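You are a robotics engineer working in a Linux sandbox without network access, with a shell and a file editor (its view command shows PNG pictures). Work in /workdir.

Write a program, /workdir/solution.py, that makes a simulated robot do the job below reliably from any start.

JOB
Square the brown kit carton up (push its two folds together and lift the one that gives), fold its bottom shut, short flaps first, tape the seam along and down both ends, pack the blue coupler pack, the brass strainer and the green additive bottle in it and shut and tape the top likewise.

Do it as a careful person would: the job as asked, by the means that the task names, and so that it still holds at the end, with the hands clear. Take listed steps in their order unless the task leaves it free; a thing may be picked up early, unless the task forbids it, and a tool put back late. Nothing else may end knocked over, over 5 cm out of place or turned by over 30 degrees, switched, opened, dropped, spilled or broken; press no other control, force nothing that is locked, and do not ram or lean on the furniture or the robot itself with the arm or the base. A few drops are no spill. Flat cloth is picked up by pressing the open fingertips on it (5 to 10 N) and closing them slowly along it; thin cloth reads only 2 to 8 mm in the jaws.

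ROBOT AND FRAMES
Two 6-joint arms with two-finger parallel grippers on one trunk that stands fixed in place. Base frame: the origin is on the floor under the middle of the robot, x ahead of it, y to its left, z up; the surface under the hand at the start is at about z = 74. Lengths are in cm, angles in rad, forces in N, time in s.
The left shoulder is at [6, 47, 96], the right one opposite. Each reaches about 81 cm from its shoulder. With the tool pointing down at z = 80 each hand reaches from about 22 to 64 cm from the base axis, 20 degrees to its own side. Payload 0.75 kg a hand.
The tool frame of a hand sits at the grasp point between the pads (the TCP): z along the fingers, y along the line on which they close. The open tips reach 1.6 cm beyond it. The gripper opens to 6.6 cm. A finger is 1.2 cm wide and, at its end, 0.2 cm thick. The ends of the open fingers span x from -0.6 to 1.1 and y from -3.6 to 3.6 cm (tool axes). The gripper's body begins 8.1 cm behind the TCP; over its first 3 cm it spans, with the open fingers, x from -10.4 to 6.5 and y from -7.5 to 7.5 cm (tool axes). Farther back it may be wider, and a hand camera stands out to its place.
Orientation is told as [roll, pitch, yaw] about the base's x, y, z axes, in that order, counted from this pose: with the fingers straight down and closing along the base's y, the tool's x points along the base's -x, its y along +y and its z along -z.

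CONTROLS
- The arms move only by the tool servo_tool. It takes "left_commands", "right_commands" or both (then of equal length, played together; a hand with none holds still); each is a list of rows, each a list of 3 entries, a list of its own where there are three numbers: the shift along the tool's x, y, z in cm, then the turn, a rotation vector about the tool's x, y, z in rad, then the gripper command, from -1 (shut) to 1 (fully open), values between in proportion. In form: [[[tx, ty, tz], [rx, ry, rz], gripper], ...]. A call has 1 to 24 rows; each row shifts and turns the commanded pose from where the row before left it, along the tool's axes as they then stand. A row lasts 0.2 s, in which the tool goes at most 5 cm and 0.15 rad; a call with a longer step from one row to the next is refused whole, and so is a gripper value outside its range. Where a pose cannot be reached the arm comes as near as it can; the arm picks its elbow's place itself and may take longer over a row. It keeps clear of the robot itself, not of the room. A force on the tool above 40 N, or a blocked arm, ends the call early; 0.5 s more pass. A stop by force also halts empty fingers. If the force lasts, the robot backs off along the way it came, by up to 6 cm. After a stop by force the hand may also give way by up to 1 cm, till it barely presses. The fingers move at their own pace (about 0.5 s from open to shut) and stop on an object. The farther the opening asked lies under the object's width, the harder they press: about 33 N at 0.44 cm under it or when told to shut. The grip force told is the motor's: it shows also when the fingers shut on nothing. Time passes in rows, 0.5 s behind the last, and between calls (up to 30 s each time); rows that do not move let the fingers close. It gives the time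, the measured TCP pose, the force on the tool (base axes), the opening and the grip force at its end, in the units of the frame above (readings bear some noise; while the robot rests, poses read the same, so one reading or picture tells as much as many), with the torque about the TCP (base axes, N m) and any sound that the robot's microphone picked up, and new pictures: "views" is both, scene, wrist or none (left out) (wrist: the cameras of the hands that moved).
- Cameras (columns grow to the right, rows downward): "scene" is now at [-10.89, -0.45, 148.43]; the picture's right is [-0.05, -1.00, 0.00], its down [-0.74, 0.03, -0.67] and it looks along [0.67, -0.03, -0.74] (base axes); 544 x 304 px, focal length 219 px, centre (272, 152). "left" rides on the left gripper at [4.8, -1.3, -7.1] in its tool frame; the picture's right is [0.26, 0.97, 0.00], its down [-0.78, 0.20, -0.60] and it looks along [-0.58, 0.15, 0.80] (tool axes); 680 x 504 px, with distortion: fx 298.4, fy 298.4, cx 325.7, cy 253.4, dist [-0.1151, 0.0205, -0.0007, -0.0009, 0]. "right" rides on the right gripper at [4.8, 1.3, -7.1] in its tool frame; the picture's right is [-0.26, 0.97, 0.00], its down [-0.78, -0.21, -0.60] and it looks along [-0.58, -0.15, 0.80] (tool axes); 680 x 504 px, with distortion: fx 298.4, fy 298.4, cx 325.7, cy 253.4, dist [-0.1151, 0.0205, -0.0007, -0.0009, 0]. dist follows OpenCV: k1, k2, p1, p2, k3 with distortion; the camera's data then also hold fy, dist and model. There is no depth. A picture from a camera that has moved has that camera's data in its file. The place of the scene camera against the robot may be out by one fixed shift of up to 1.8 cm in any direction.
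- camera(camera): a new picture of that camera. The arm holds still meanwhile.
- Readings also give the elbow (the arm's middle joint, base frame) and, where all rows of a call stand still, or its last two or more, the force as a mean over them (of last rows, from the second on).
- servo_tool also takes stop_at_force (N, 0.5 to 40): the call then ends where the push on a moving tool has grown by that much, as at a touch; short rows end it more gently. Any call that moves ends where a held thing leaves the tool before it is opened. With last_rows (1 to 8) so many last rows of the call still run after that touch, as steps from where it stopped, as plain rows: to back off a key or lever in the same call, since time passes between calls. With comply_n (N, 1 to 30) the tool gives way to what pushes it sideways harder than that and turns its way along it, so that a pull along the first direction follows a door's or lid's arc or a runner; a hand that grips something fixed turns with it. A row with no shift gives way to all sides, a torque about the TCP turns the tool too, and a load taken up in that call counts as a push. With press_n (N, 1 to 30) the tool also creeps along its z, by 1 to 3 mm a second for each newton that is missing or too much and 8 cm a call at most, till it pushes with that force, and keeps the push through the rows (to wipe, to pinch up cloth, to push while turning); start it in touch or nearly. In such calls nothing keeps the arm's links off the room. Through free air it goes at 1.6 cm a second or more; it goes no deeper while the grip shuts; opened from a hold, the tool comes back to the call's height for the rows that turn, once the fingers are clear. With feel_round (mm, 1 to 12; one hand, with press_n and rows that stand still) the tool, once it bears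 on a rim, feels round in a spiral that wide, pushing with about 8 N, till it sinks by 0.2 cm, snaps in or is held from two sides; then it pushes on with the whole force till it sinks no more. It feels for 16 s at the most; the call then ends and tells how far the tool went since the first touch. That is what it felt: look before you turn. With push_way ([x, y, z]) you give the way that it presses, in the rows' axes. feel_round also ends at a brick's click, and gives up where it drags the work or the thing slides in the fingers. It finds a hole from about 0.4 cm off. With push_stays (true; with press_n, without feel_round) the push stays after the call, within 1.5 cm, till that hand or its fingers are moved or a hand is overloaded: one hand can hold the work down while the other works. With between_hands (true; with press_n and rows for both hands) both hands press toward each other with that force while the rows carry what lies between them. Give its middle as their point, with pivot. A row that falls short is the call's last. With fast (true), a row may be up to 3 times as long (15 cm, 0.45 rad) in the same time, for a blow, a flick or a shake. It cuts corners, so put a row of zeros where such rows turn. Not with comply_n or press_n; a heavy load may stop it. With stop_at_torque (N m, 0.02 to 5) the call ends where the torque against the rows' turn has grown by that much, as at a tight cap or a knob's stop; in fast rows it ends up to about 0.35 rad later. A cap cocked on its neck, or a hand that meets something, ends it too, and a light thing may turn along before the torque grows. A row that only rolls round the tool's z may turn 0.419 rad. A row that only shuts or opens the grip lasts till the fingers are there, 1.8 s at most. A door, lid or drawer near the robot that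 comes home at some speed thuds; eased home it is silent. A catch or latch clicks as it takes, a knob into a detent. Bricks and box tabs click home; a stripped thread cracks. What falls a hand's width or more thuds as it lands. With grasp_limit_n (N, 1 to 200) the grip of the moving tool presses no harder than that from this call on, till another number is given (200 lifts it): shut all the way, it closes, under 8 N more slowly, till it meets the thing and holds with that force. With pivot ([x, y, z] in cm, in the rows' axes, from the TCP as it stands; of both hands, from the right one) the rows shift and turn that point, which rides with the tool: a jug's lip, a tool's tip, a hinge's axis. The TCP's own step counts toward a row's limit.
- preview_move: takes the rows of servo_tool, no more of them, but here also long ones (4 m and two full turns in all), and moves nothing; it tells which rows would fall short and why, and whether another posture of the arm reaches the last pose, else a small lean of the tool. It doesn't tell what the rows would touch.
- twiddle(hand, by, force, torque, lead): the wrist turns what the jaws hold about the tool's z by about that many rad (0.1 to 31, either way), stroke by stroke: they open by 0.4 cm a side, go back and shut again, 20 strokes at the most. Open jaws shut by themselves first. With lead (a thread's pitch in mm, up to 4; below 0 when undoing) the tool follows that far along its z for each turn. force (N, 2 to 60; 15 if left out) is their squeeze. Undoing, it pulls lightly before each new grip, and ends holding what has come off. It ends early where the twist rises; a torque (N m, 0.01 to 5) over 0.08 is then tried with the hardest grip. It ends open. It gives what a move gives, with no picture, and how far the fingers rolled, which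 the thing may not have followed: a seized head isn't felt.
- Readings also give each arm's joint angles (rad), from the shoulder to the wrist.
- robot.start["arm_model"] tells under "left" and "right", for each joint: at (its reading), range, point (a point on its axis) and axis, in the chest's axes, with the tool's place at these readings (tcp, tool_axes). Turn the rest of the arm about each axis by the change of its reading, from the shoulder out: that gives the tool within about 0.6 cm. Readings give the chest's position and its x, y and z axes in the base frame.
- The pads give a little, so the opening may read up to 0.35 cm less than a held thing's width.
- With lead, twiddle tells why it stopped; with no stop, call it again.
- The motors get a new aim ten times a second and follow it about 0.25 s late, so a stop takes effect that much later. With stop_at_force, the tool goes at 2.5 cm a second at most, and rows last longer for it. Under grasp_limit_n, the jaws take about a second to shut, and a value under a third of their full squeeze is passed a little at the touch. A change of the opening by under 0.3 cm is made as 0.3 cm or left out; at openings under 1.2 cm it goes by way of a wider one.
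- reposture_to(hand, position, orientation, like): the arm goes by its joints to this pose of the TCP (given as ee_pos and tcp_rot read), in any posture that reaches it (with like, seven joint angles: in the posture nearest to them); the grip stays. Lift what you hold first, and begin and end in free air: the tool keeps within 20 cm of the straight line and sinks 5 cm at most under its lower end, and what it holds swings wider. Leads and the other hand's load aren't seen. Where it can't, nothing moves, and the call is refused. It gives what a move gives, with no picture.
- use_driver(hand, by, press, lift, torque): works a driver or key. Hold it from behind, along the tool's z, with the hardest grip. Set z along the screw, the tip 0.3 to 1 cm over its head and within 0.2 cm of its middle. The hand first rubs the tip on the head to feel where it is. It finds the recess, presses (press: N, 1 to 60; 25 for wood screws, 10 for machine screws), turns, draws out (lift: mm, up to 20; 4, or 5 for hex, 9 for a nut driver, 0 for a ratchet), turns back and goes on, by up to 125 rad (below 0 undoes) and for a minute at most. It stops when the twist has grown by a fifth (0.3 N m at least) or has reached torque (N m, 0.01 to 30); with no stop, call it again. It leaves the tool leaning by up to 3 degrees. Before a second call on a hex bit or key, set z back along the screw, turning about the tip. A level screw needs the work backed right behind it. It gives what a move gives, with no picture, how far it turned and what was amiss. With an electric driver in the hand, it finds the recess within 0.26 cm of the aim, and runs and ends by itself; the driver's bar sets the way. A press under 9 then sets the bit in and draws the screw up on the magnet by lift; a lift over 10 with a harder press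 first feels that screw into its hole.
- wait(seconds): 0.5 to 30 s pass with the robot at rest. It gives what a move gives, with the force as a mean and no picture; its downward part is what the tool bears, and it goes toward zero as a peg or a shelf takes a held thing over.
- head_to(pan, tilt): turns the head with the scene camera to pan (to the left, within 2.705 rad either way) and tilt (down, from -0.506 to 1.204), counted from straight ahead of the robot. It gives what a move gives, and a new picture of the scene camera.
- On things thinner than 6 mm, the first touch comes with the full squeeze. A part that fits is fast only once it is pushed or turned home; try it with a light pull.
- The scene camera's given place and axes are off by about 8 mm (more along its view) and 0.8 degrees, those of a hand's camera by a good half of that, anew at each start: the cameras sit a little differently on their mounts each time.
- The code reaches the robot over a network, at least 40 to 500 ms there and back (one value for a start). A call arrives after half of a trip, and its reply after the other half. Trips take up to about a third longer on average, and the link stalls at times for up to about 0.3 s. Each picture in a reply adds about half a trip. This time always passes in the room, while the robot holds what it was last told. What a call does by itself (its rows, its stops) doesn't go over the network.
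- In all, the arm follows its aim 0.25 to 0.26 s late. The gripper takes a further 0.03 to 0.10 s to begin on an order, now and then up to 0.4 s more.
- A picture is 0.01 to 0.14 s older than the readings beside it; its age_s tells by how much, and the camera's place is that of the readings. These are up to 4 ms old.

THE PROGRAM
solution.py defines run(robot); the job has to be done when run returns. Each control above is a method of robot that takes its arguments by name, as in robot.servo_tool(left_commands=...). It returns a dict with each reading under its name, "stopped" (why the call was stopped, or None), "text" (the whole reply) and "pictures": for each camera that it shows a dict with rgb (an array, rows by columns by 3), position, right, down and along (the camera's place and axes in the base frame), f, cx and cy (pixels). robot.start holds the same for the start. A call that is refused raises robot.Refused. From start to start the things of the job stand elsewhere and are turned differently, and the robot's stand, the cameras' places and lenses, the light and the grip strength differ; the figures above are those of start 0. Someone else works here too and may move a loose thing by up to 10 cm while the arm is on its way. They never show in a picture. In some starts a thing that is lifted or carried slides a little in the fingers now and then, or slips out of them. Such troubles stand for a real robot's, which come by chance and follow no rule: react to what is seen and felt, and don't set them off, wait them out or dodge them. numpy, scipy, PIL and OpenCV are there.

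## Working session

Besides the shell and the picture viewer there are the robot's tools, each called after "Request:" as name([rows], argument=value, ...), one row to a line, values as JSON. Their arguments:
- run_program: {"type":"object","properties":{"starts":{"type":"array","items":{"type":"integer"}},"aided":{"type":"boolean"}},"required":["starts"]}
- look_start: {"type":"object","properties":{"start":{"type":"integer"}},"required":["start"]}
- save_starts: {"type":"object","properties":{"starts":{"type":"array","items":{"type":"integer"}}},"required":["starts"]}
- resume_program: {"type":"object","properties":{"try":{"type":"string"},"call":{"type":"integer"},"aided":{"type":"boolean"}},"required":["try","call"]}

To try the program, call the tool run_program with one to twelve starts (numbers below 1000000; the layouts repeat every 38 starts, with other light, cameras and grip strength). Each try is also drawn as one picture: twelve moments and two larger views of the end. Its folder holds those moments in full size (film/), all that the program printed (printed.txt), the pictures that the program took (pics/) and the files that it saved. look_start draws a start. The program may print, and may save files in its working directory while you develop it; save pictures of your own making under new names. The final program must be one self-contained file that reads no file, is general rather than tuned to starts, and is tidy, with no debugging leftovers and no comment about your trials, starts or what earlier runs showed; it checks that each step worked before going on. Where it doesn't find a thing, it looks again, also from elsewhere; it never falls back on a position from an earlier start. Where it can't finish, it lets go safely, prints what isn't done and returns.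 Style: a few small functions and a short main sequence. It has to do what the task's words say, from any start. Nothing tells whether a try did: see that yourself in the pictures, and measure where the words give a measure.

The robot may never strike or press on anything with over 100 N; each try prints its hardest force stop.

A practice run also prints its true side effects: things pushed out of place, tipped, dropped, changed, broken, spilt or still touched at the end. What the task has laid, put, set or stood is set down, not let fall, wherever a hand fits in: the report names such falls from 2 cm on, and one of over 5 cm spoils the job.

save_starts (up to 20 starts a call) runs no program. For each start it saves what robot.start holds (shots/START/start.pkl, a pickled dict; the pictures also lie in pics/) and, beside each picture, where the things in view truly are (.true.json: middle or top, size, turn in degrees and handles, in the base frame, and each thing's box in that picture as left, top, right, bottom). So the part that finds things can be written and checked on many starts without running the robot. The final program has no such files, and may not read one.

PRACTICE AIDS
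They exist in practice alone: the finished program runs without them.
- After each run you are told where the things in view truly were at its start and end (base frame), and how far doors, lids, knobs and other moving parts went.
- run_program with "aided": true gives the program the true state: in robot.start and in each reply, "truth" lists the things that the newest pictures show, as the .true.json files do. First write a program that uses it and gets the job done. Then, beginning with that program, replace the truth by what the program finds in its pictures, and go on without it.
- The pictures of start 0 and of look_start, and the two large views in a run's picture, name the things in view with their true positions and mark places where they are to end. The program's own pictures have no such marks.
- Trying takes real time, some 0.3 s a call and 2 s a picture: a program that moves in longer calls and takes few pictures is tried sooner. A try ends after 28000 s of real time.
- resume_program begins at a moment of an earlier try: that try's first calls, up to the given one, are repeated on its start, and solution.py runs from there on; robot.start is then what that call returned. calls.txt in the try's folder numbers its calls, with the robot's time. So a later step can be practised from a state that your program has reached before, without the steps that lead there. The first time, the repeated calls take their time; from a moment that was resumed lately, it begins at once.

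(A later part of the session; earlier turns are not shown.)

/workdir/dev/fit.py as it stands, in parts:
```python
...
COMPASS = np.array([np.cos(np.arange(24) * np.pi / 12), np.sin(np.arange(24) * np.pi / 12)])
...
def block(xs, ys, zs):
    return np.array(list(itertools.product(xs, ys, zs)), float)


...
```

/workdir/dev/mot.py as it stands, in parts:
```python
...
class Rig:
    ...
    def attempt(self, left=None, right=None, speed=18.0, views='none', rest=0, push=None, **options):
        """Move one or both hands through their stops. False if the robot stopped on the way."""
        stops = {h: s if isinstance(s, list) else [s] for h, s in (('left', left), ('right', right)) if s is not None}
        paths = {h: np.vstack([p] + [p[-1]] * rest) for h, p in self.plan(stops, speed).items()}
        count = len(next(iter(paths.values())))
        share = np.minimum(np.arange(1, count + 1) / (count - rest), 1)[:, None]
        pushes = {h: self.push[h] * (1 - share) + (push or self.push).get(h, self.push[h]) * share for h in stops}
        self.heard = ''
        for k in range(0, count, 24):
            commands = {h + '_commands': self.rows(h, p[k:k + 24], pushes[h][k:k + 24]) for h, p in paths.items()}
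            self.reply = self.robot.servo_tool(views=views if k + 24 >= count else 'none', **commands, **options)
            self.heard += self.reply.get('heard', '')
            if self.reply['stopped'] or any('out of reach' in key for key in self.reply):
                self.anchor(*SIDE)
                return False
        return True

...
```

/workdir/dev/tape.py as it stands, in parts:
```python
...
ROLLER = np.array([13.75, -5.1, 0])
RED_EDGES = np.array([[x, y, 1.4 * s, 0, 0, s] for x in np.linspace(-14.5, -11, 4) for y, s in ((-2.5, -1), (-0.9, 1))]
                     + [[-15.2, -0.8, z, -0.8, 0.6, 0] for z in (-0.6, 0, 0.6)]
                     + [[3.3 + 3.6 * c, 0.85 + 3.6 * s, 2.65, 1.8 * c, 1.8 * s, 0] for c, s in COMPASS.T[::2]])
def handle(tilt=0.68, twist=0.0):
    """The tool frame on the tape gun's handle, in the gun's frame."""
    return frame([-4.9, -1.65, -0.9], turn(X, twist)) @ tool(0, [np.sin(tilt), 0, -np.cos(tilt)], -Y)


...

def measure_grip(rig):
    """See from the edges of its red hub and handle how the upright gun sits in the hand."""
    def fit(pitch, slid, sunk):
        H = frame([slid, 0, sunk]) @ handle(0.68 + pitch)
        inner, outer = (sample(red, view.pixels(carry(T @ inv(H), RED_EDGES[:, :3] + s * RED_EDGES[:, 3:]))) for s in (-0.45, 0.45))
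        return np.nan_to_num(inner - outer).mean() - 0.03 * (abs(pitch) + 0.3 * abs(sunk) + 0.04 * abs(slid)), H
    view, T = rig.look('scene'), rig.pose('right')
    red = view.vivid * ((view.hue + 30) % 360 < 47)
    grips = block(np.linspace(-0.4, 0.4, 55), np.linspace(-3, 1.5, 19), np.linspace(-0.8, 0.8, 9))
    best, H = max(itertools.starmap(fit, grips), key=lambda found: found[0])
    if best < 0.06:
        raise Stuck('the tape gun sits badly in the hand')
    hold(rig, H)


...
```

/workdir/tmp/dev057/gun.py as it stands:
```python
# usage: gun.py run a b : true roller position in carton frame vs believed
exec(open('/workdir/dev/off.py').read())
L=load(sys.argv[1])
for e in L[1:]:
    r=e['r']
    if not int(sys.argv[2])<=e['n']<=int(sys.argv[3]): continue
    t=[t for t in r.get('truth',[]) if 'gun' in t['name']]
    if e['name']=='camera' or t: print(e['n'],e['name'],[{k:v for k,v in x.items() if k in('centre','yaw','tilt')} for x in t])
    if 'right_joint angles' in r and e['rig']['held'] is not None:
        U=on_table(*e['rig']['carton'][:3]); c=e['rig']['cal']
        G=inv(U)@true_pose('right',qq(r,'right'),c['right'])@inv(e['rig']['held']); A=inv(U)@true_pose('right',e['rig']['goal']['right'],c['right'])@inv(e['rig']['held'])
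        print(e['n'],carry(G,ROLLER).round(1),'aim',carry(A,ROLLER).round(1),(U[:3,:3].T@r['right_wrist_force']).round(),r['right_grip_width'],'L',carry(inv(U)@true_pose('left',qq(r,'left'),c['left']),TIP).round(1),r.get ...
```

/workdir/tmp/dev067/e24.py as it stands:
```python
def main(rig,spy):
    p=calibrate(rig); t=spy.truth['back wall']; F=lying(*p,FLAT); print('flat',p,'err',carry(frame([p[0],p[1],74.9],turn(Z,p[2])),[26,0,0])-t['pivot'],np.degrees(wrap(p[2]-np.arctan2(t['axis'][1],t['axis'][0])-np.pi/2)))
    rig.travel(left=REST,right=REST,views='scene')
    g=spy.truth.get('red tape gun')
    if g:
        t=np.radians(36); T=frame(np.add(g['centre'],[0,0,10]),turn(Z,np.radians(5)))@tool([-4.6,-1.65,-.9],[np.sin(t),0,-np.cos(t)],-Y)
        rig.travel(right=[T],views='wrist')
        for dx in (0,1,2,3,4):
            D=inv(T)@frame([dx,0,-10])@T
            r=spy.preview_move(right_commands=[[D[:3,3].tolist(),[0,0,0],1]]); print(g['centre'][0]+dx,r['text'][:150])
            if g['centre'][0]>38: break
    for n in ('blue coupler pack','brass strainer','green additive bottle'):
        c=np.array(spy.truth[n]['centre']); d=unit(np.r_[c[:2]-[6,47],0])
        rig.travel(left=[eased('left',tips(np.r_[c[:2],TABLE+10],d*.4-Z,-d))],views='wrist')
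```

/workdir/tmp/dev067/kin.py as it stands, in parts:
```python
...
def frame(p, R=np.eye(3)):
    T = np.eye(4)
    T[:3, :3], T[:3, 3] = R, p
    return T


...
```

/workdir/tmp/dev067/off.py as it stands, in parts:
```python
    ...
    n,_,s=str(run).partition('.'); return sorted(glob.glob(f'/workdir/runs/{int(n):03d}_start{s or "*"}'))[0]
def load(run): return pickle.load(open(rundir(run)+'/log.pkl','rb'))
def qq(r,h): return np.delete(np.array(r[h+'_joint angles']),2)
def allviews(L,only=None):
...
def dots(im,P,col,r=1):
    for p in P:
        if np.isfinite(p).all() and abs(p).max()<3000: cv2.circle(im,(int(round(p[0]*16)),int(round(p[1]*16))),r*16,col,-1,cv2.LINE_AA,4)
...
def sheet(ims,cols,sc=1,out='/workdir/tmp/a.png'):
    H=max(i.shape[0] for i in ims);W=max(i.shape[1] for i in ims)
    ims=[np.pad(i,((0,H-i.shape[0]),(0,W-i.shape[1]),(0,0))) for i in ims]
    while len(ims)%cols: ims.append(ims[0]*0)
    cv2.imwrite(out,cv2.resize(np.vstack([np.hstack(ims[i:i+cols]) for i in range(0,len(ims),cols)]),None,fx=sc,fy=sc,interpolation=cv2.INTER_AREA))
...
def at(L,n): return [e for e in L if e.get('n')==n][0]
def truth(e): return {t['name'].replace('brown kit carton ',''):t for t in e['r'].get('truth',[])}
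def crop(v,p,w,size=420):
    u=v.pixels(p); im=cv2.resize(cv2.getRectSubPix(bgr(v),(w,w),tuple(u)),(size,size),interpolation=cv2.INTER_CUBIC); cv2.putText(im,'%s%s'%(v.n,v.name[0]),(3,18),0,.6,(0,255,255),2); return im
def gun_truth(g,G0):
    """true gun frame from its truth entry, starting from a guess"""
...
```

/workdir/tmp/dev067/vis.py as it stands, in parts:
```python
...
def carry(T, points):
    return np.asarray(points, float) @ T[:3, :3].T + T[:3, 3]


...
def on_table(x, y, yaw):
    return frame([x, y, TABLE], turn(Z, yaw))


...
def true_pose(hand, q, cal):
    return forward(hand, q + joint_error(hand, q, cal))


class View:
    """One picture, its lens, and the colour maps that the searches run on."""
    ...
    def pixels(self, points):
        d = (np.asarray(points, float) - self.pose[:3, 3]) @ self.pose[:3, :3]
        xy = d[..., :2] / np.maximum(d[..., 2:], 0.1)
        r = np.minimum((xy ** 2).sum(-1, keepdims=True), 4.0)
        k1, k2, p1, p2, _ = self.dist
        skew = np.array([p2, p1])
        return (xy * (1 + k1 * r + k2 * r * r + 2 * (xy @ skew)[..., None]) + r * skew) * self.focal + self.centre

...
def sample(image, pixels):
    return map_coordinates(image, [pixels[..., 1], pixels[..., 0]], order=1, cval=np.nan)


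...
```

```bash
cd /workdir && cat dev/gun.py dev/see.py; python3 dev/gun.py 69.60 338 380
```

```text
# usage: gun.py run a b : true roller in carton frame, true tilt; slip in hand (shift at grasp, rot deg about G xyz)
exec(open('/workdir/dev/off.py').read())
L=load(sys.argv[1])
for e in L[1:]:
    r=e['r']
    if not int(sys.argv[2])<=e['n']<=int(sys.argv[3]) or 'right_joint angles' not in r: continue
    g=truth(e).get('red tape gun')
    if not g: continue
    U=on_table(*e['rig']['carton'][:3]); c=e['rig']['cal']; H=e['rig']['held']; H=handle() if H is None else H; T=true_pose('right',qq(r,'right'),c['right'])
    G=gun_truth(g,T@inv(H)); B=inv(U)@T@inv(H); A=inv(U)@G; D=handle()@inv(T)@G; p=handle()[:3,3]
    f=lambda v:' '.join('%.1f'%x for x in v); tl=lambda A:np.degrees(np.arctan2(A[0,0],-A[2,0]))
    print(e['n'],'true',f(carry(A,[14.15,-5.05,0])),'%.0f'%tl(A),'|bel',f(carry(B,ROLLER)),'%.0f'%tl(B),'|F',*(U[:3,:3].T@r['right_wrist_force']).round().astype(int),'w',r['right_grip_width'],'|slip',f(carry(D,p)-p),np.degrees(rotvec(D[:3,:3])).round().astype(int),r.get('heard','')[:9])
# usage: see.py run cols scale call:cam ...   (cam l/r/s; call alone = all cams); scene cropped+enlarged
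exec(open('/workdir/dev/off.py').read())
L=load(sys.argv[1]); ims=[]
for a in sys.argv[4:]:
    n,_,c=a.partition(':')
    for e in L:
        if 'n' in e and (n=='' or e['n']==int(n)):
            for k,p in e['r'].get('pictures',{}).items():
                if c and k[0] not in c: continue
                im=p['rgb'][:,:,::-1].copy()
                if k=='scene':
                    v=View(k,p,None); u=v.pixels([42,float(os.environ.get('CY',-12)),86]); w=p['f']*float(os.environ.get('W',1.1))
                    im=cv2.resize(cv2.getRectSubPix(im,(int(w),int(w*504/680)),tuple(u)),(680,504),interpolation=cv2.INTER_CUBIC)
                elif p['down'][2]>0: im=im[::-1,::-1].copy()
                cv2.putText(im,f"{e.get('n')}{k[0]}",(3,24),0,.9,(0,255,255),2); ims.append(im)
sheet(ims,int(sys.argv[2]),float(sys.argv[3]))
338 true 17.7 2.4 13.3 5 |bel 16.2 0.2 13.0 1 |F -2 -2 -5 w 2.18 |slip -0.6 0.4 0.7 [-2 10  1] 
340 true 15.3 -1.1 6.3 -2 |bel 14.9 0.2 6.5 -3 |F -5 -6 -5 w 2.18 |slip -0.5 0.2 0.8 [-1 10  1] 
341 true 14.0 -0.9 5.5 -3 |bel 13.4 0.1 5.5 -4 |F 5 7 -4 w 2.18 |slip -0.6 0.3 0.8 [ 3 10  0] 
342 true 13.3 -1.2 5.9 -1 |bel 12.1 -0.2 6.3 -4 |F 9 5 -5 w 2.21 |slip -0.5 0.3 0.7 [ 3 10  3] 
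343 true 13.3 -1.2 5.8 1 |bel 11.4 -0.2 6.4 -4 |F 7 3 -6 w 2.27 |slip -0.4 0.3 0.7 [ 2 11  5] 
344 true 13.2 -1.7 5.8 2 |bel 10.7 0.1 6.5 -5 |F 10 5 -5 w 2.34 |slip -0.3 0.0 0.8 [-3  9  8] 
345 true 13.3 -1.6 7.7 2 |bel 10.5 0.2 8.5 -6 |F 6 0 -8 w 2.34 |slip -0.3 0.1 0.7 [-3  9  8] rip
346 true 13.2 -0.9 9.9 2 |bel 10.6 0.4 10.6 -6 |F 6 -1 -8 w 2.34 |slip -0.5 0.1 0.7 [ 1 10  8] rip
347 true 13.4 -1.2 10.5 -3 |bel 12.9 -0.3 10.9 -4 |F -3 -4 -7 w 2.18 |slip -0.3 0.2 0.7 [ 5 10  1] 
348 true 10.1 -1.3 13.2 7 |bel 9.5 0.1 13.5 6 |F 3 6 -2 w 2.18 |slip -0.3 0.2 0.7 [ 0 10  1] 
349 true 9.9 -1.0 12.7 9 |bel 9.5 0.3 13.1 9 |F 3 5 6 w 2.18 |slip -0.2 0.2 0.7 [2 9 0] rip, rip
350 true 7.7 -1.3 12.7 10 |bel 7.2 0.3 13.1 9 |F 3 4 7 w 2.18 |slip -0.2 0.2 0.6 [0 9 1] 
351 true 7.8 -1.1 12.7 10 |bel 7.2 0.2 13.1 9 |F 3 3 6 w 2.18 |slip -0.2 0.2 0.6 [0 9 1] 
352 true 7.6 -1.1 12.7 10 |bel 7.1 0.4 13.0 9 |F 2 3 9 w 2.18 |slip -0.2 0.3 0.7 [1 9 0] 
353 true 5.3 -1.4 12.7 10 |bel 4.7 0.2 13.0 9 |F 3 4 9 w 2.18 |slip -0.3 0.3 0.6 [1 9 1] 
354 true 5.4 -1.4 12.7 10 |bel 4.7 0.2 13.1 9 |F 3 5 10 w 2.18 |slip -0.2 0.2 0.6 [0 9 1] 
355 true 5.2 -1.4 12.7 10 |bel 4.6 0.2 13.1 9 |F 2 4 9 w 2.18 |slip -0.2 0.3 0.6 [0 9 1] 
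356 true -0.1 -1.4 12.8 17 |bel -0.9 0.2 13.1 16 |F 2 5 6 w 2.18 |slip -0.2 0.2 0.6 [0 9 1] snap
357 true -0.2 -1.5 12.8 17 |bel -0.8 0.2 13.1 16 |F 2 5 7 w 2.18 |slip -0.2 0.1 0.5 [0 9 1] 
358 true -0.5 -1.5 12.8 16 |bel -1.0 -0.1 13.1 16 |F 2 3 8 w 2.18 |slip -0.2 0.2 0.5 [1 9 0] 
359 true -4.5 -2.1 12.8 34 |bel -5.9 -0.1 12.6 31 |F 1 -5 6 w 2.21 |slip -0.1 0.2 0.3 [0 7 3] 
360 true -9.7 -2.1 12.9 49 |bel -11.3 -0.0 12.3 46 |F 5 -4 3 w 2.24 |slip 0.0 0.2 0.1 [0 6 4] 
361 true -11.7 -2.2 13.1 48 |bel -12.3 -0.0 13.2 48 |F 4 -5 -6 w 2.18 |slip -0.0 0.2 0.1 [0 6 0] 
362 true -12.6 -1.9 10.7 61 |bel -13.3 0.2 10.6 60 |F -3 3 -4 w 2.18 |slip 0.0 0.2 -0.0 [1 6 1] 
363 true -12.2 -2.8 9.4 58 |bel -12.1 -0.1 10.0 61 |F -10 6 -5 w 2.24 |slip -0.0 0.2 -0.0 [ 2  3 -3] 
364 true -12.2 -3.4 9.2 57 |bel -11.5 -0.1 10.2 61 |F -5 1 -5 w 2.27 |slip -0.0 0.3 0.0 [ 2  1 -5] 
365 true -12.3 -3.9 9.1 56 |bel -11.0 -0.1 10.2 62 |F -9 6 -5 w 2.34 |slip -0.1 0.4 -0.0 [ 4 -1 -6] 
366 true -12.3 -4.6 6.1 56 |bel -10.8 -0.3 7.3 62 |F -5 0 -2 w 2.37 |slip -0.0 0.3 -0.1 [ 5 -3 -7] 
367 true -12.4 -4.4 5.7 47 |bel -10.8 -0.2 6.6 53 |F -4 6 -5 w 2.34 |slip -0.1 0.3 -0.0 [ 4 -2 -6] 
368 true -12.5 -4.0 6.0 40 |bel -11.1 -0.3 6.7 46 |F -5 6 -5 w 2.34 |slip -0.1 0.3 -0.0 [ 4 -1 -6] 
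369 true -12.8 -3.9 6.4 33 |bel -11.2 -0.2 6.9 40 |F -4 5 -5 w 2.34 |slip -0.2 0.4 0.1 [ 4  0 -6] 
370 true -12.8 -3.9 6.8 33 |bel -11.3 -0.4 7.4 39 |F -3 1 -7 w 2.34 |slip -0.2 0.4 0.1 [ 3  1 -6] 
371 true -12.3 -3.3 7.7 46 |bel -11.1 -0.1 8.7 52 |F 3 -6 -4 w 2.34 |slip -0.1 0.4 -0.0 [ 2  2 -6] 
372 true -12.7 -3.4 7.5 35 |bel -11.4 -0.1 8.2 40 |F -5 5 -5 w 2.3 |slip -0.0 0.4 0.1 [ 2  2 -6] 
373 true -13.0 -3.0 7.8 25 |bel -11.6 -0.0 8.2 30 |F -4 5 -3 w 2.3 |slip -0.2 0.4 0.2 [ 1  3 -6] 
374 true -13.0 -3.0 7.8 24 |bel -11.7 0.0 8.3 30 |F -4 5 -4 w 2.3 |slip -0.1 0.4 0.1 [ 2  2 -6] 
375 true -12.7 -1.7 7.5 25 |bel -12.1 0.0 8.1 30 |F 1 0 -4 w 2.3 |slip -0.0 0.5 0.2 [-2  8 -4] 
376 true -16.4 -1.3 8.9 26 |bel -15.8 0.1 9.6 30 |F 2 -5 -5 w 2.27 |slip 0.0 0.4 0.2 [-3  9 -4] 
377 true 0.6 -28.4 21.4 26 |bel 1.6 -26.8 22.1 30 |F -1 3 -2 w 2.27 |slip -0.1 -0.0 0.5 [-3  9 -4] 
378 true -10.8 -6.8 29.9 -84 |bel -9.9 -6.6 29.5 -80 |F 0 0 -1 w 2.18 |slip -0.3 0.3 0.5 [-1 11 -1] 
379 true 34.9 -29.5 10.7 90 |bel 34.7 -29.1 9.7 85 |F 1 1 -1 w 2.18 |slip -0.7 -0.2 0.4 [-1 10 -1] 
380 true 35.3 -29.0 2.9 88 |bel 34.8 -28.7 -0.3 73 |F -3 -1 1 w 2.18 |slip -0.8 -0.2 0.2 [-1  3 -1] 
```

View /workdir/runs/069_start60/film.png

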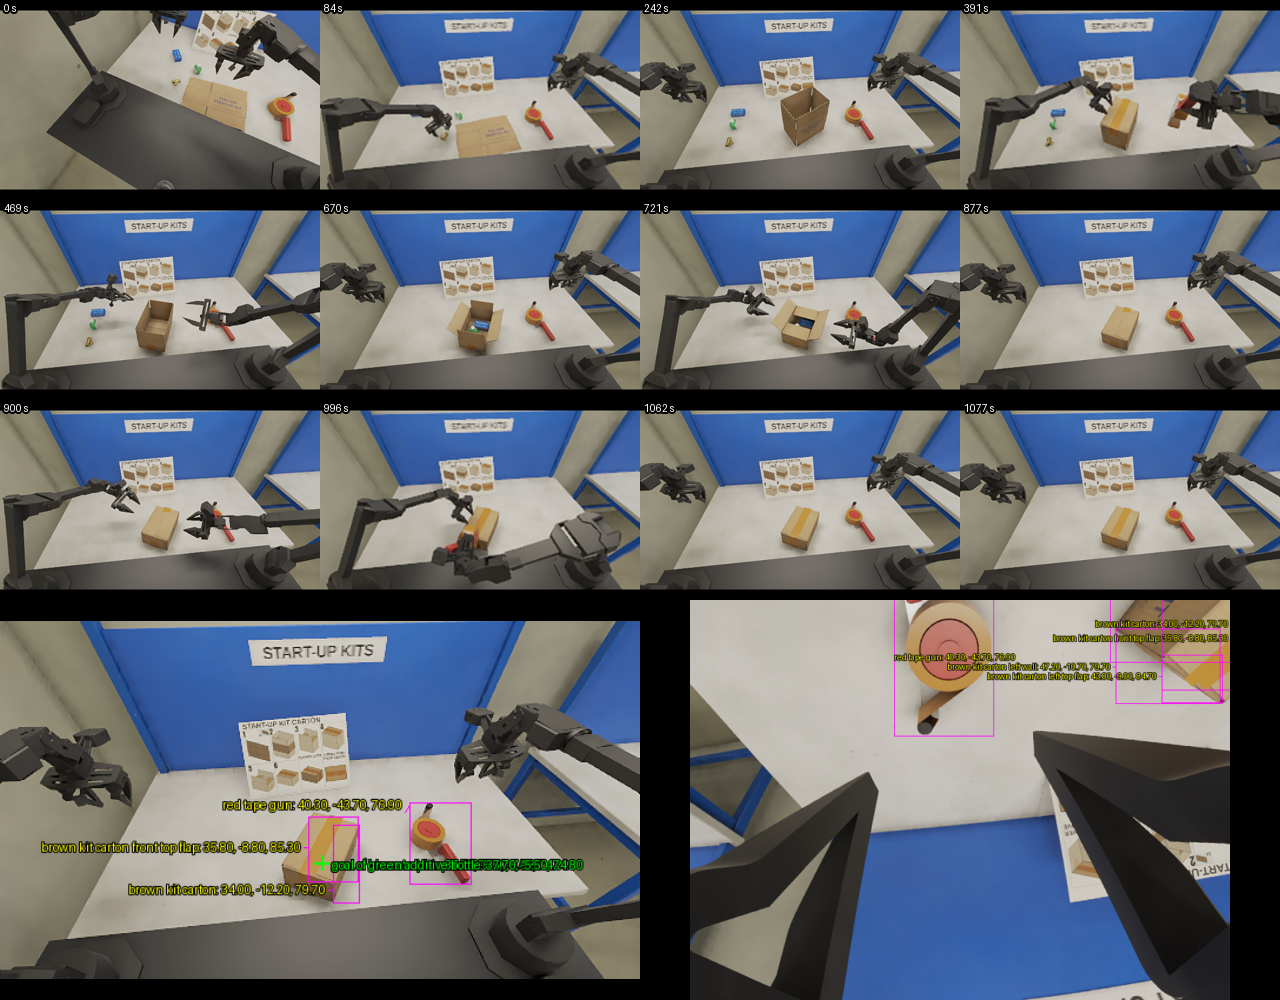

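```bash
cd /workdir && cat dev/marg.py; cat > tmp/r1.py <<'E'
exec(open('/workdir/dev/off.py').read())
for d in sorted(glob.glob(sys.argv[1])):
    L=pickle.load(open(d+'/log.pkl','rb'))
    for n,k,s in L[0].get('notes',[]):
        if k!='measure_grip': continue
        o=[]
        for e in L[1:]:
            r=e['r']
            if not n<e['n']<n+26 or e['name']!='servo_tool' or 'right_commands' not in e['kw']: continue
            g=truth(e).get('red tape gun'); st=e['rig']
            if not g or st['held'] is None or st['push']['right'][2]>-3: continue
            U=on_table(*st['carton'][:3]); T=true_pose('right',qq(r,'right'),st['cal']['right']); G=gun_truth(g,T@inv(st['held'])); A=inv(U)@G
            p=carry(A,[14.15,-5.05,0]); z=p[2]-(18.9 if st['shape']=='upended' else 11.45)
            o.append('%.0f:y%.1f z%.2f r%.0f w%.0f%s'%(p[0],p[1],z,np.degrees(np.arcsin(A[2,2])),np.degrees(np.arcsin(A[0,2])),'' if 'rip' in r.get('heard','') else '!'))
        print(d[5:].replace('_start','.'),s,' | '.join(o[:6]))
E
python3 tmp/r1.py 'runs/06[789]*'
```

```text
# margins of aided runs: true roller vs true carton at pressed stops; short flap angles
exec(open('/workdir/dev/off.py').read())
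for run in sys.argv[1:]:
    L=load(run); o=[]; ins=None; last=None
    for e in L[1:]:
        st=e['rig']; r=e['r']; t=truth(e)
        if 'inside' in t and 'top' in t['inside']: ins=t['inside']
        if not st or 'right_joint angles' not in r: continue
        if st['held'] is not None and np.linalg.norm(st['push']['right'])>1 and 'red tape gun' in t and 'brown kit carton' in t:
            U=on_table(*st['carton'][:3]); top=HINGE[globals()[st['shape']]]+.55
            c=np.array(t['brown kit carton']['centre']); side=np.sign(carry(inv(U),c)[1]); U[:2,3]=(c-side*7.68*U[:3,1])[:2]; U[2,3]+=top
            T=true_pose('right',qq(r,'right'),st['cal']['right']); G=gun_truth(t['red tape gun'],T@inv(st['held'])); G[0,3]-=.5
            p=carry(inv(U)@G,ROLLER); k=tuple((U[:3,:3].T@unit(st['push']['right'])).round().astype(int))
            if k!=last: o.append('\n   ' if k==(-1,0,0) else '|')
            last=k; o.append('%.1f,%.1f,%.1f'%tuple(p)+('' if 'heard' in r else '!'))
    print(run,*o)
    f=[]
    for i,e in enumerate(L[1:],1):
        st=e['rig']
        if st and abs(st['grip']['left']+.7)<.12 and L[i+1]['rig']['grip']['left']==1:
            nm='left bottom flap' if st['shape']=='upended' else 'left top flap'
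            f.append((e['r']['left_grip_width'],e['r']['right_grip_width'],[truth(x).get(nm,{}).get('now') for x in (e,L[i+2],L[i+5])]))
    print('   ',f)
067.10 [ 0.02  0.   -1.81] 11:y0.9 z1.10 r-2 w-1 | 8:y0.5 z1.11 r-1 w1 | 6:y0.6 z1.11 r-1 w1 | -0:y0.5 z1.11 r-1 w1 | -5:y0.4 z1.10 r-0 w1 | -10:y0.5 z1.08 r-0 w0
067.10 [-0.01  0.   -2.37] 11:y0.7 z1.17 r-1 w1 | 8:y0.6 z1.15 r-1 w-1 | 6:y0.6 z1.17 r-1 w1 | -0:y0.2 z1.16 r-0 w1 | -5:y0.7 z1.22 r-1 w-0 | -11:y0.5 z0.45 r-1 w-1
067.103 [ 0.02  0.   -1.46] 10:y0.6 z1.12 r-1 w1 | 8:y0.7 z1.08 r-1 w-0 | 5:y0.8 z1.18 r-1 w1 | -1:y0.7 z1.11 r-1 w0 | -5:y0.3 z1.10 r-0 w0 | -11:y0.4 z1.23 r-0 w1
067.103 [-0.5  0.  -0.2] 11:y1.4 z1.24 r-3 w1 | 8:y1.1 z1.21 r-2 w1 | 6:y1.4 z1.23 r-3 w-1 | -0:y1.0 z1.25 r-2 w1 | -5:y0.9 z1.29 r-1 w1 | -10:y0.6 z1.19 r-1 w1
067.15 [ 0.26  0.   -0.76] 10:y0.2 z1.11 r-1 w1 | 8:y0.2 z1.17 r-1 w-0 | 5:y0.1 z1.20 r-1 w1 | -0:y0.3 z1.19 r-1 w-0 | -6:y0.3 z1.22 r-1 w0 | -11:y0.2 z1.13 r-1 w-0
067.15 [-0.5   0.   -1.88] 10:y1.5 z1.21 r-4 w-0 | 8:y1.4 z1.27 r-4 w1 | 5:y1.4 z1.27 r-4 w1 | -0:y1.4 z1.28 r-4 w0 | -5:y1.1 z1.21 r-2 w2 | -10:y1.1 z1.17 r-2 w1
067.94 [-0.19  0.   -1.66] 11:y1.3 z1.16 r-3 w0 | 9:y1.4 z1.13 r-3 w-2 | 6:y1.0 z1.11 r-2 w1 | 1:y1.1 z1.11 r-2 w-1 | -4:y0.6 z1.15 r0 w-1 | -9:y1.0 z1.16 r-1 w-1
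067.94 [-0.49  0.   -2.44] 11:y0.8 z1.18 r-1 w-2 | 9:y0.4 z1.18 r0 w1 | 6:y0.6 z1.16 r-0 w-1 | 1:y0.6 z1.16 r0 w-0 | -3:y0.5 z1.26 r-0 w-2 | -9:y0.4 z1.25 r0 w-3
068.41 [ 0.25  0.   -0.2 ] 9:y0.5 z1.16 r-2 w0! | 9:y0.6 z1.16 r-2 w-1! | 9:y0.5 z1.16 r-2 w0! | 7:y0.2 z1.15 r-1 w2 | 4:y0.4 z1.16 r-2 w-1 | -2:y0.4 z1.13 r-2 w-1
068.41 [-0.49  0.   -0.27] 9:y1.1 z1.22 r-3 w-1 | 7:y1.1 z1.21 r-3 w-1 | 4:y1.1 z1.22 r-3 w-1 | -1:y0.6 z1.17 r-2 w2 | -6:y0.1 z1.17 r-0 w1 | -11:y0.2 z1.17 r-1 w1
068.43 [0.  0.  0.4] 10:y1.4 z1.11 r-1 w3 | 8:y1.3 z1.17 r-1 w2 | 6:y1.6 z1.18 r-2 w-1 | -0:y1.4 z1.20 r-1 w2 | -5:y1.3 z1.19 r-1 w-0 | -10:y1.1 z1.22 r-1 w-0
068.43 [ 0.03  0.   -0.63] 10:y2.1 z1.19 r-3 w0 | 8:y2.1 z1.23 r-3 w2 | 6:y1.9 z1.24 r-3 w2 | -0:y2.0 z1.26 r-3 w-0 | -5:y1.7 z1.14 r-2 w1 | -11:y1.5 z0.39 r-2 w1
068.44 [-0.25  0.   -2.41] 11:y0.6 z1.10 r-0 w2 | 8:y0.5 z1.12 r0 w1 | 6:y0.5 z1.11 r-0 w-1 | 0:y0.5 z1.11 r0 w0 | -5:y0.4 z1.07 r0 w-1 | -10:y0.5 z1.20 r0 w-1
068.44 [-0.71  0.   -0.4 ] 11:y1.3 z1.21 r-2 w-1 | 8:y1.3 z1.18 r-2 w0 | 6:y1.0 z1.18 r-1 w3 | 1:y0.9 z1.15 r-1 w-0 | -4:y0.9 z1.13 r0 w0 | -9:y0.9 z1.22 r-0 w0
068.46 [-0.01  0.   -2.37] 11:y0.7 z1.12 r-1 w-1! | 11:y0.6 z1.09 r-1 w-0! | 11:y0.6 z1.12 r-1 w-1! | 9:y0.3 z1.10 r-0 w-0 | 6:y0.3 z1.09 r0 w2 | 0:y0.4 z1.10 r-0 w0
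068.46 [ 0.02  0.   -0.35] 11:y1.0 z1.16 r-2 w-2 | 9:y0.6 z1.21 r-1 w2 | 6:y0.7 z1.23 r-1 w-0 | 0:y0.6 z1.15 r-1 w-1 | -4:y0.6 z1.20 r0 w0 | -10:y0.6 z1.15 r0 w0
068.51 [ 0.01  0.   -0.28] 9:y0.8 z1.69 r-2 w-3 | 7:y0.4 z1.57 r-1 w0 | 4:y0.4 z1.57 r-1 w0 | -1:y0.3 z1.51 r-1 w0 | -6:y0.3 z1.56 r-1 w1 | -13:y0.0 z0.08 r-2 w-1
068.51 [ 0.01  0.   -1.74] 9:y1.3 z1.57 r-3 w-2 | 7:y1.3 z1.60 r-3 w0 | 4:y1.3 z1.63 r-3 w-2 | -2:y1.2 z1.70 r-3 w0 | -6:y0.9 z1.63 r-2 w1 | -13:y0.3 z-0.07 r-2 w-1
068.60 [-0.41  0.   -3.84] 10:y-0.9 z1.21 r3 w1 | 8:y-0.8 z1.20 r3 w-1 | 5:y-0.7 z1.21 r3 w1 | -0:y-0.5 z1.21 r3 w-1 | -5:y-0.7 z1.13 r3 w-3 | -10:y-0.8 z1.25 r3 w-3
068.63 [-0.24  0.   -2.48] 10:y-0.0 z-0.95 r-0 w1! | 10:y0.1 z-1.31 r0 w-1! | 10:y-0.2 z-1.92 r1 w-0! | 7:y-0.1 z-1.58 r2 w0! | 7:y-0.1 z-1.68 r2 w-1! | 7:y-0.7 z-1.59 r3 w-0!
069.55 [-0.51  0.   -2.29] 10:y0.7 z1.16 r-2 w0 | 8:y0.4 z1.13 r-1 w0 | 5:y0.1 z1.14 r-0 w0 | -0:y-0.1 z1.13 r1 w1 | -5:y-0.2 z1.13 r1 w-0 | -10:y-0.2 z1.14 r0 w-2
069.55 [-0.51  0.   -2.29] 10:y0.6 z1.19 r-1 w1 | 8:y0.3 z1.20 r-0 w1 | 5:y0.2 z1.20 r-0 w1 | -1:y0.1 z1.17 r-0 w-1 | -5:y0.1 z1.13 r-0 w-1 | -10:y-0.1 z1.07 r0 w-1
069.60 [-0.33  0.   -3.3 ] 10:y0.0 z1.09 r1 w1 | 8:y0.1 z1.17 r1 w-1 | 5:y0.0 z1.09 r1 w1 | -0:y0.1 z1.09 r1 w0 | -5:y0.3 z1.15 r1 w-1 | -10:y0.1 z1.14 r1 w-2
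069.60 [-0.65  0.   -3.78] 10:y-1.0 z1.22 r4 w-2 | 8:y-1.3 z1.30 r5 w-0! | 8:y-1.1 z1.28 r4 w-1! | 8:y-1.1 z1.29 r4 w-2! | 5:y-1.4 z1.30 r5 w-0! | -0:y-1.4 z1.30 r5 w-1!
069.60 [-0.37  0.   -3.57] 10:y-0.7 z1.18 r3 w0 | 8:y-0.4 z1.15 r2 w-2 | 5:y-0.3 z1.17 r2 w-0 | -0:y-0.7 z1.27 r3 w-0 | -5:y-0.6 z1.29 r3 w-1 | -10:y-0.6 z1.29 r2 w-3
069.63 [ 0.03  0.   -2.25] 11:y0.5 z1.13 r0 w-0 | 9:y0.5 z1.09 r0 w-1 | 6:y0.6 z1.09 r0 w-1 | 0:y0.5 z1.10 r1 w-1 | -5:y0.8 z1.11 r-0 w-2 | -10:y0.7 z1.12 r0 w-1
069.63 [ 0.22  0.   -2.77] 10:y0.5 z1.19 r0 w-2 | 8:y0.1 z1.15 r1 w1 | 5:y0.1 z1.15 r1 w1 | -0:y0.0 z1.15 r1 w-0 | -5:y0.2 z1.24 r1 w-0 | -11:y0.3 z0.50 r-0 w-2
069.73 [ 0.18  0.   -2.88] 10:y-0.1 z1.14 r0 w1! | 10:y-0.1 z1.16 r-0 w-0! | 10:y-0.1 z1.16 r-0 w-0! | 7:y0.0 z1.15 r0 w-2 | 5:y0.1 z1.15 r0 w-2 | -1:y-0.1 z1.11 r0 w-0
069.73 [-0.27  0.   -2.26] 10:y0.0 z1.20 r-1 w1 | 8:y0.2 z1.17 r-1 w0 | 5:y0.1 z1.20 r-1 w1 | -1:y0.2 z1.17 r-1 w-1 | -6:y0.2 z1.22 r-1 w-1 | -12:y-0.3 z-0.26 r-1 w-1
```

```bash
cd /workdir && cat > tmp/r2.py <<'E'
exec(open('/workdir/dev/off.py').read())
C=[]
for d in sorted(glob.glob('runs/06[6789]*')+glob.glob('runs/07*')):
    try: L=pickle.load(open(d+'/log.pkl','rb'))
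    except: continue
    for n,k,s in L[0].get('notes',[]):
        if k!='measure_grip': continue
        v=allviews(L,[n])[0]; T=true_pose('right',qq(v.reply,'right'),v.rig['cal']['right']); rolls=[]
        H=at(L,n+1)['rig']['held']
        for e in L[1:]:
            r=e['r']
            if not n<e['n']<n+26 or e['name']!='servo_tool' or 'right_commands' not in e['kw']: continue
            g=truth(e).get('red tape gun'); st=e['rig']
            if not g or st['held'] is None or st['push']['right'][2]>-3: continue
            U=on_table(*st['carton'][:3]); T2=true_pose('right',qq(r,'right'),st['cal']['right']); A=inv(U)@gun_truth(g,T2@inv(st['held']))
            if carry(A,ROLLER)[0]>2: rolls.append(np.degrees(np.arcsin(A[2,2])))
        if rolls: C.append((d[5:],n,v,T,H,np.mean(rolls)))
pickle.dump([(d,n,at0.rgb,at0.pose,at0.focal,at0.centre,at0.vivid,at0.hue,T,H,r) for d,n,at0,T,H,r in C],open('tmp/grips.pkl','wb'))
ims=[]
for d,n,v,T,H,r in C:
    if abs(r)>2.7:
        G=T@inv(H); u=v.pixels(carry(G,[-4,0,0])); w=int(v.focal[0]*.42); s=420/w
        im=crop(v,carry(G,[-4,0,0]),w); dots(im,(v.pixels(carry(G,RED_EDGES[:,:3]))-u)*s+209.5,(0,255,0),2); cv2.putText(im,'%s r%.1f'%(d,r),(3,40),0,.6,(0,255,255),2); ims.append(im)
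sheet(ims[:8],4,.8); print(len(C))
E
python3 tmp/r2.py
```

```text
29
```

View /workdir/tmp/a.png

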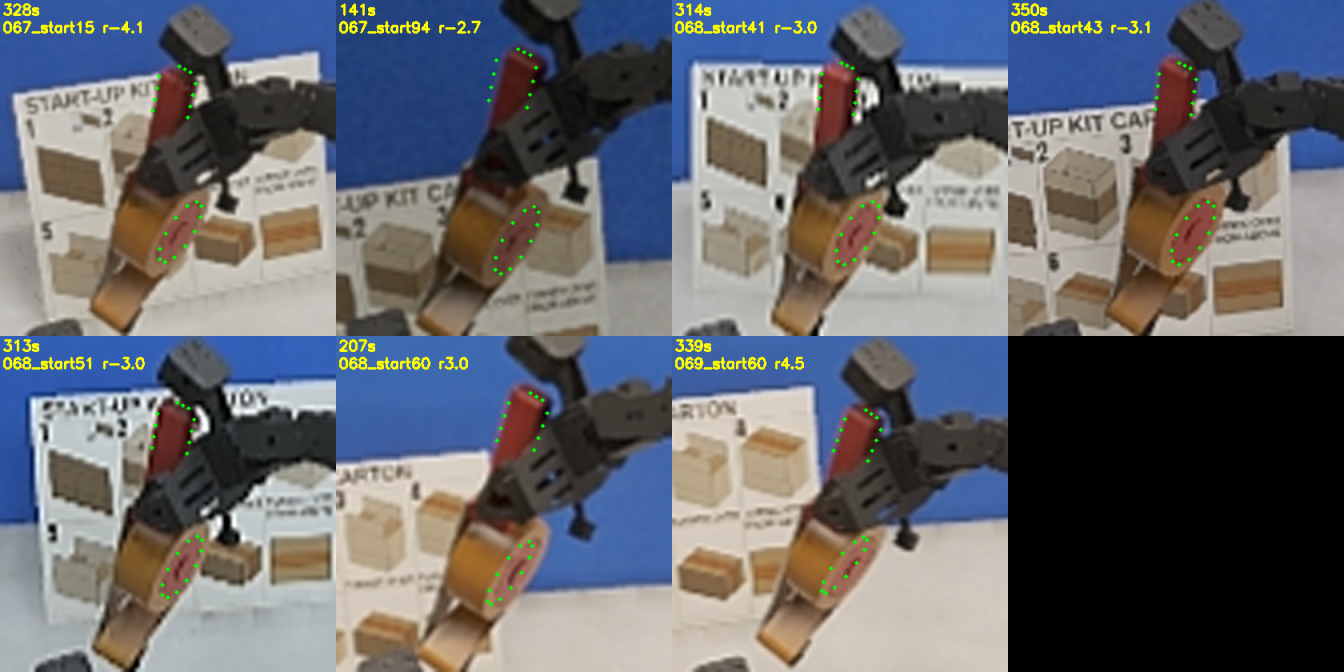

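```bash
cd /workdir && sed -i 's/^pickle.dump.*/pickle.dump([(d,n,{k:x for k,x in vars(v).items() if k not in("reply","rig")},T,H,r) for d,n,v,T,H,r in C],open("tmp\/grips.pkl","wb"))/' tmp/r2.py && python3 tmp/r2.py && cat > tmp/r3.py <<'E'
exec(open('/workdir/dev/off.py').read())
C=pickle.load(open('tmp/grips.pkl','rb'))
ring=lambda r,z,k,g: [[3.3+r*c,.85+r*s,z,g*c,g*s,0] for c,s in COMPASS.T[k]]
HANDLE=RED_EDGES[:11]; HUB=RED_EDGES[11:]
STRIP=np.array([[x,-4.25+(15.05-x)*1.127,2.4*s,0,0,s] for x in (12,13,14,14.8) for s in(-1,1)])
RIM=np.array(ring(5.4,2.4,slice(2,11),1.8)+ring(5.4,-2.4,slice(16,23),1.8))
def pit(H): return np.degrees(np.arctan2(H[0,2],-H[2,2])-.68)
def scores(v,T,Hs,E,im,absolute=False):
    F=T@inv(Hs); o=[]
    for s in(-.45,.45):
        P=np.einsum('nij,mj->nmi',F[:,:3,:3],E[:,:3]+s*E[:,3:])+F[:,None,:3,3]; o.append(sample(im,v.pixels(P)))
    d=np.nan_to_num(o[0]-o[1]); return (np.abs(d) if absolute else d).sum(1)
g=block(np.linspace(-0.4,0.4,55),np.linspace(-3,1.5,19),np.linspace(-1.4,1.4,15)); Hs=np.array([frame([b,0,c])@handle(.68+a) for a,b,c in g])
pen=.03*(abs(g)@[1,.04,.3]); R={}; ims=[]
for d,n,vv,T,H,r in C:
    v=View.__new__(View); vars(v).update(vv)
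    red=v.vivid*((v.hue+30)%360<47); warm=v.vivid*((v.hue+30)%360<80); hue=np.clip((30-((v.hue+30)%360-30))/25,0,1)*np.clip(v.vivid/.2,0,1)*.4
    a=scores(v,T,Hs,HANDLE,red); b=scores(v,T,Hs,HUB,red); c=scores(v,T,Hs,STRIP,warm); e=scores(v,T,Hs,RIM,warm); a2=scores(v,T,Hs,HANDLE,hue); b2=scores(v,T,Hs,HUB,hue)
    for k,s in dict(old=(a+b)/23-pen-9*(abs(g[:,2])>.81),wide=(a+b)/23-pen,hue=(a2+b2)/23-pen,strip=(a+b+c)/23-pen,rim=(a+b+e)/23-pen,all=(a+b+c+e)/23-pen,all2=(a2+b2+c+e)/23-pen,all3=(a2+b2+2*c+e)/23-pen).items():
        i=s.argmax(); R.setdefault(k,[]).append(r+(pit(Hs[i])-pit(H))*1)
        if k=='all2' and abs(r)>2.4:
            G=T@inv(Hs[i]); u=v.pixels(carry(G,[-2,0,0])); w=int(v.focal[0]*.42); sc=420/w
            im=crop(v,carry(G,[-2,0,0]),w); dots(im,(v.pixels(carry(G,np.vstack([RED_EDGES,STRIP,RIM])[:,:3]))-u)*sc+209.5,(0,255,0),2); cv2.putText(im,'%s r%.1f %.1f'%(d,r,R[k][-1]),(3,40),0,.6,(0,255,255),2); ims.append(im)
print(np.array([pit(c[4]) for c in C]).round())
for k,r in R.items(): print(k,'%.2f %.2f'%(np.mean(r),np.std(r)),np.round(r).astype(int))
sheet(ims[:8],4,.8)
E
python3 tmp/r3.py
```

```text
29
[ 7.  8.  5.  0.  2.  6.  8. 10.  0.  1.  0.  3.  9.  3.  8.  2.  1.  6. 14. 10.  8.  8. 13. 14. 14.  9. 10.  9.  8.]
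old -0.45 1.79 [-1  0  0 -3  0 -3  0  0 -2 -3 -1 -3  0 -2 -1 -1 -1 -3  3  2 -1  0  1  4  2  0  1  0 -1]
wide -0.77 1.28 [-1  0  0 -3  0 -3  0  0 -2 -3 -1 -3  0 -2 -1 -1 -1 -3  0  2 -1  0  0  1  0  0  1  0 -1]
hue -0.98 1.40 [-1 -1 -1 -3  0 -4  0  1 -1 -3 -1 -3  0 -2 -1 -1 -1 -4  0  2  0 -1  0  0 -1  0  1 -2  0]
strip -0.39 1.16 [-1  0  1 -1  0 -2  0  0 -1 -3  0 -2  0 -2  0 -1 -1 -2  0  2 -1  0  0  2  1  1  1  0  0]
rim -0.89 1.32 [-1  0 -1 -3 -1 -3  0  0 -2 -3 -1 -3  0 -2 -1 -2 -1 -3  0  2 -1  0  1  1  0  0  0  0 -1]
all -0.60 1.23 [-1  0  0 -2  0 -2  0  0 -1 -3 -1 -3  0 -2 -1 -1 -1 -3  0  2 -1  0  0  1  1  1  1  0  0]
all2 -0.60 1.23 [-1  0  0 -2  0 -3  0  0 -1 -2  0 -3  0 -2 -1 -1 -1 -3  0  2 -1  0  0  1  1  1  1  0  0]
all3 -0.39 1.18 [-1  0  1 -1  0 -2  0  0 -1 -2  0 -3  0 -2  0 -1 -1 -2  0  3 -1  0  0  1  1  1  1  0  0]
```

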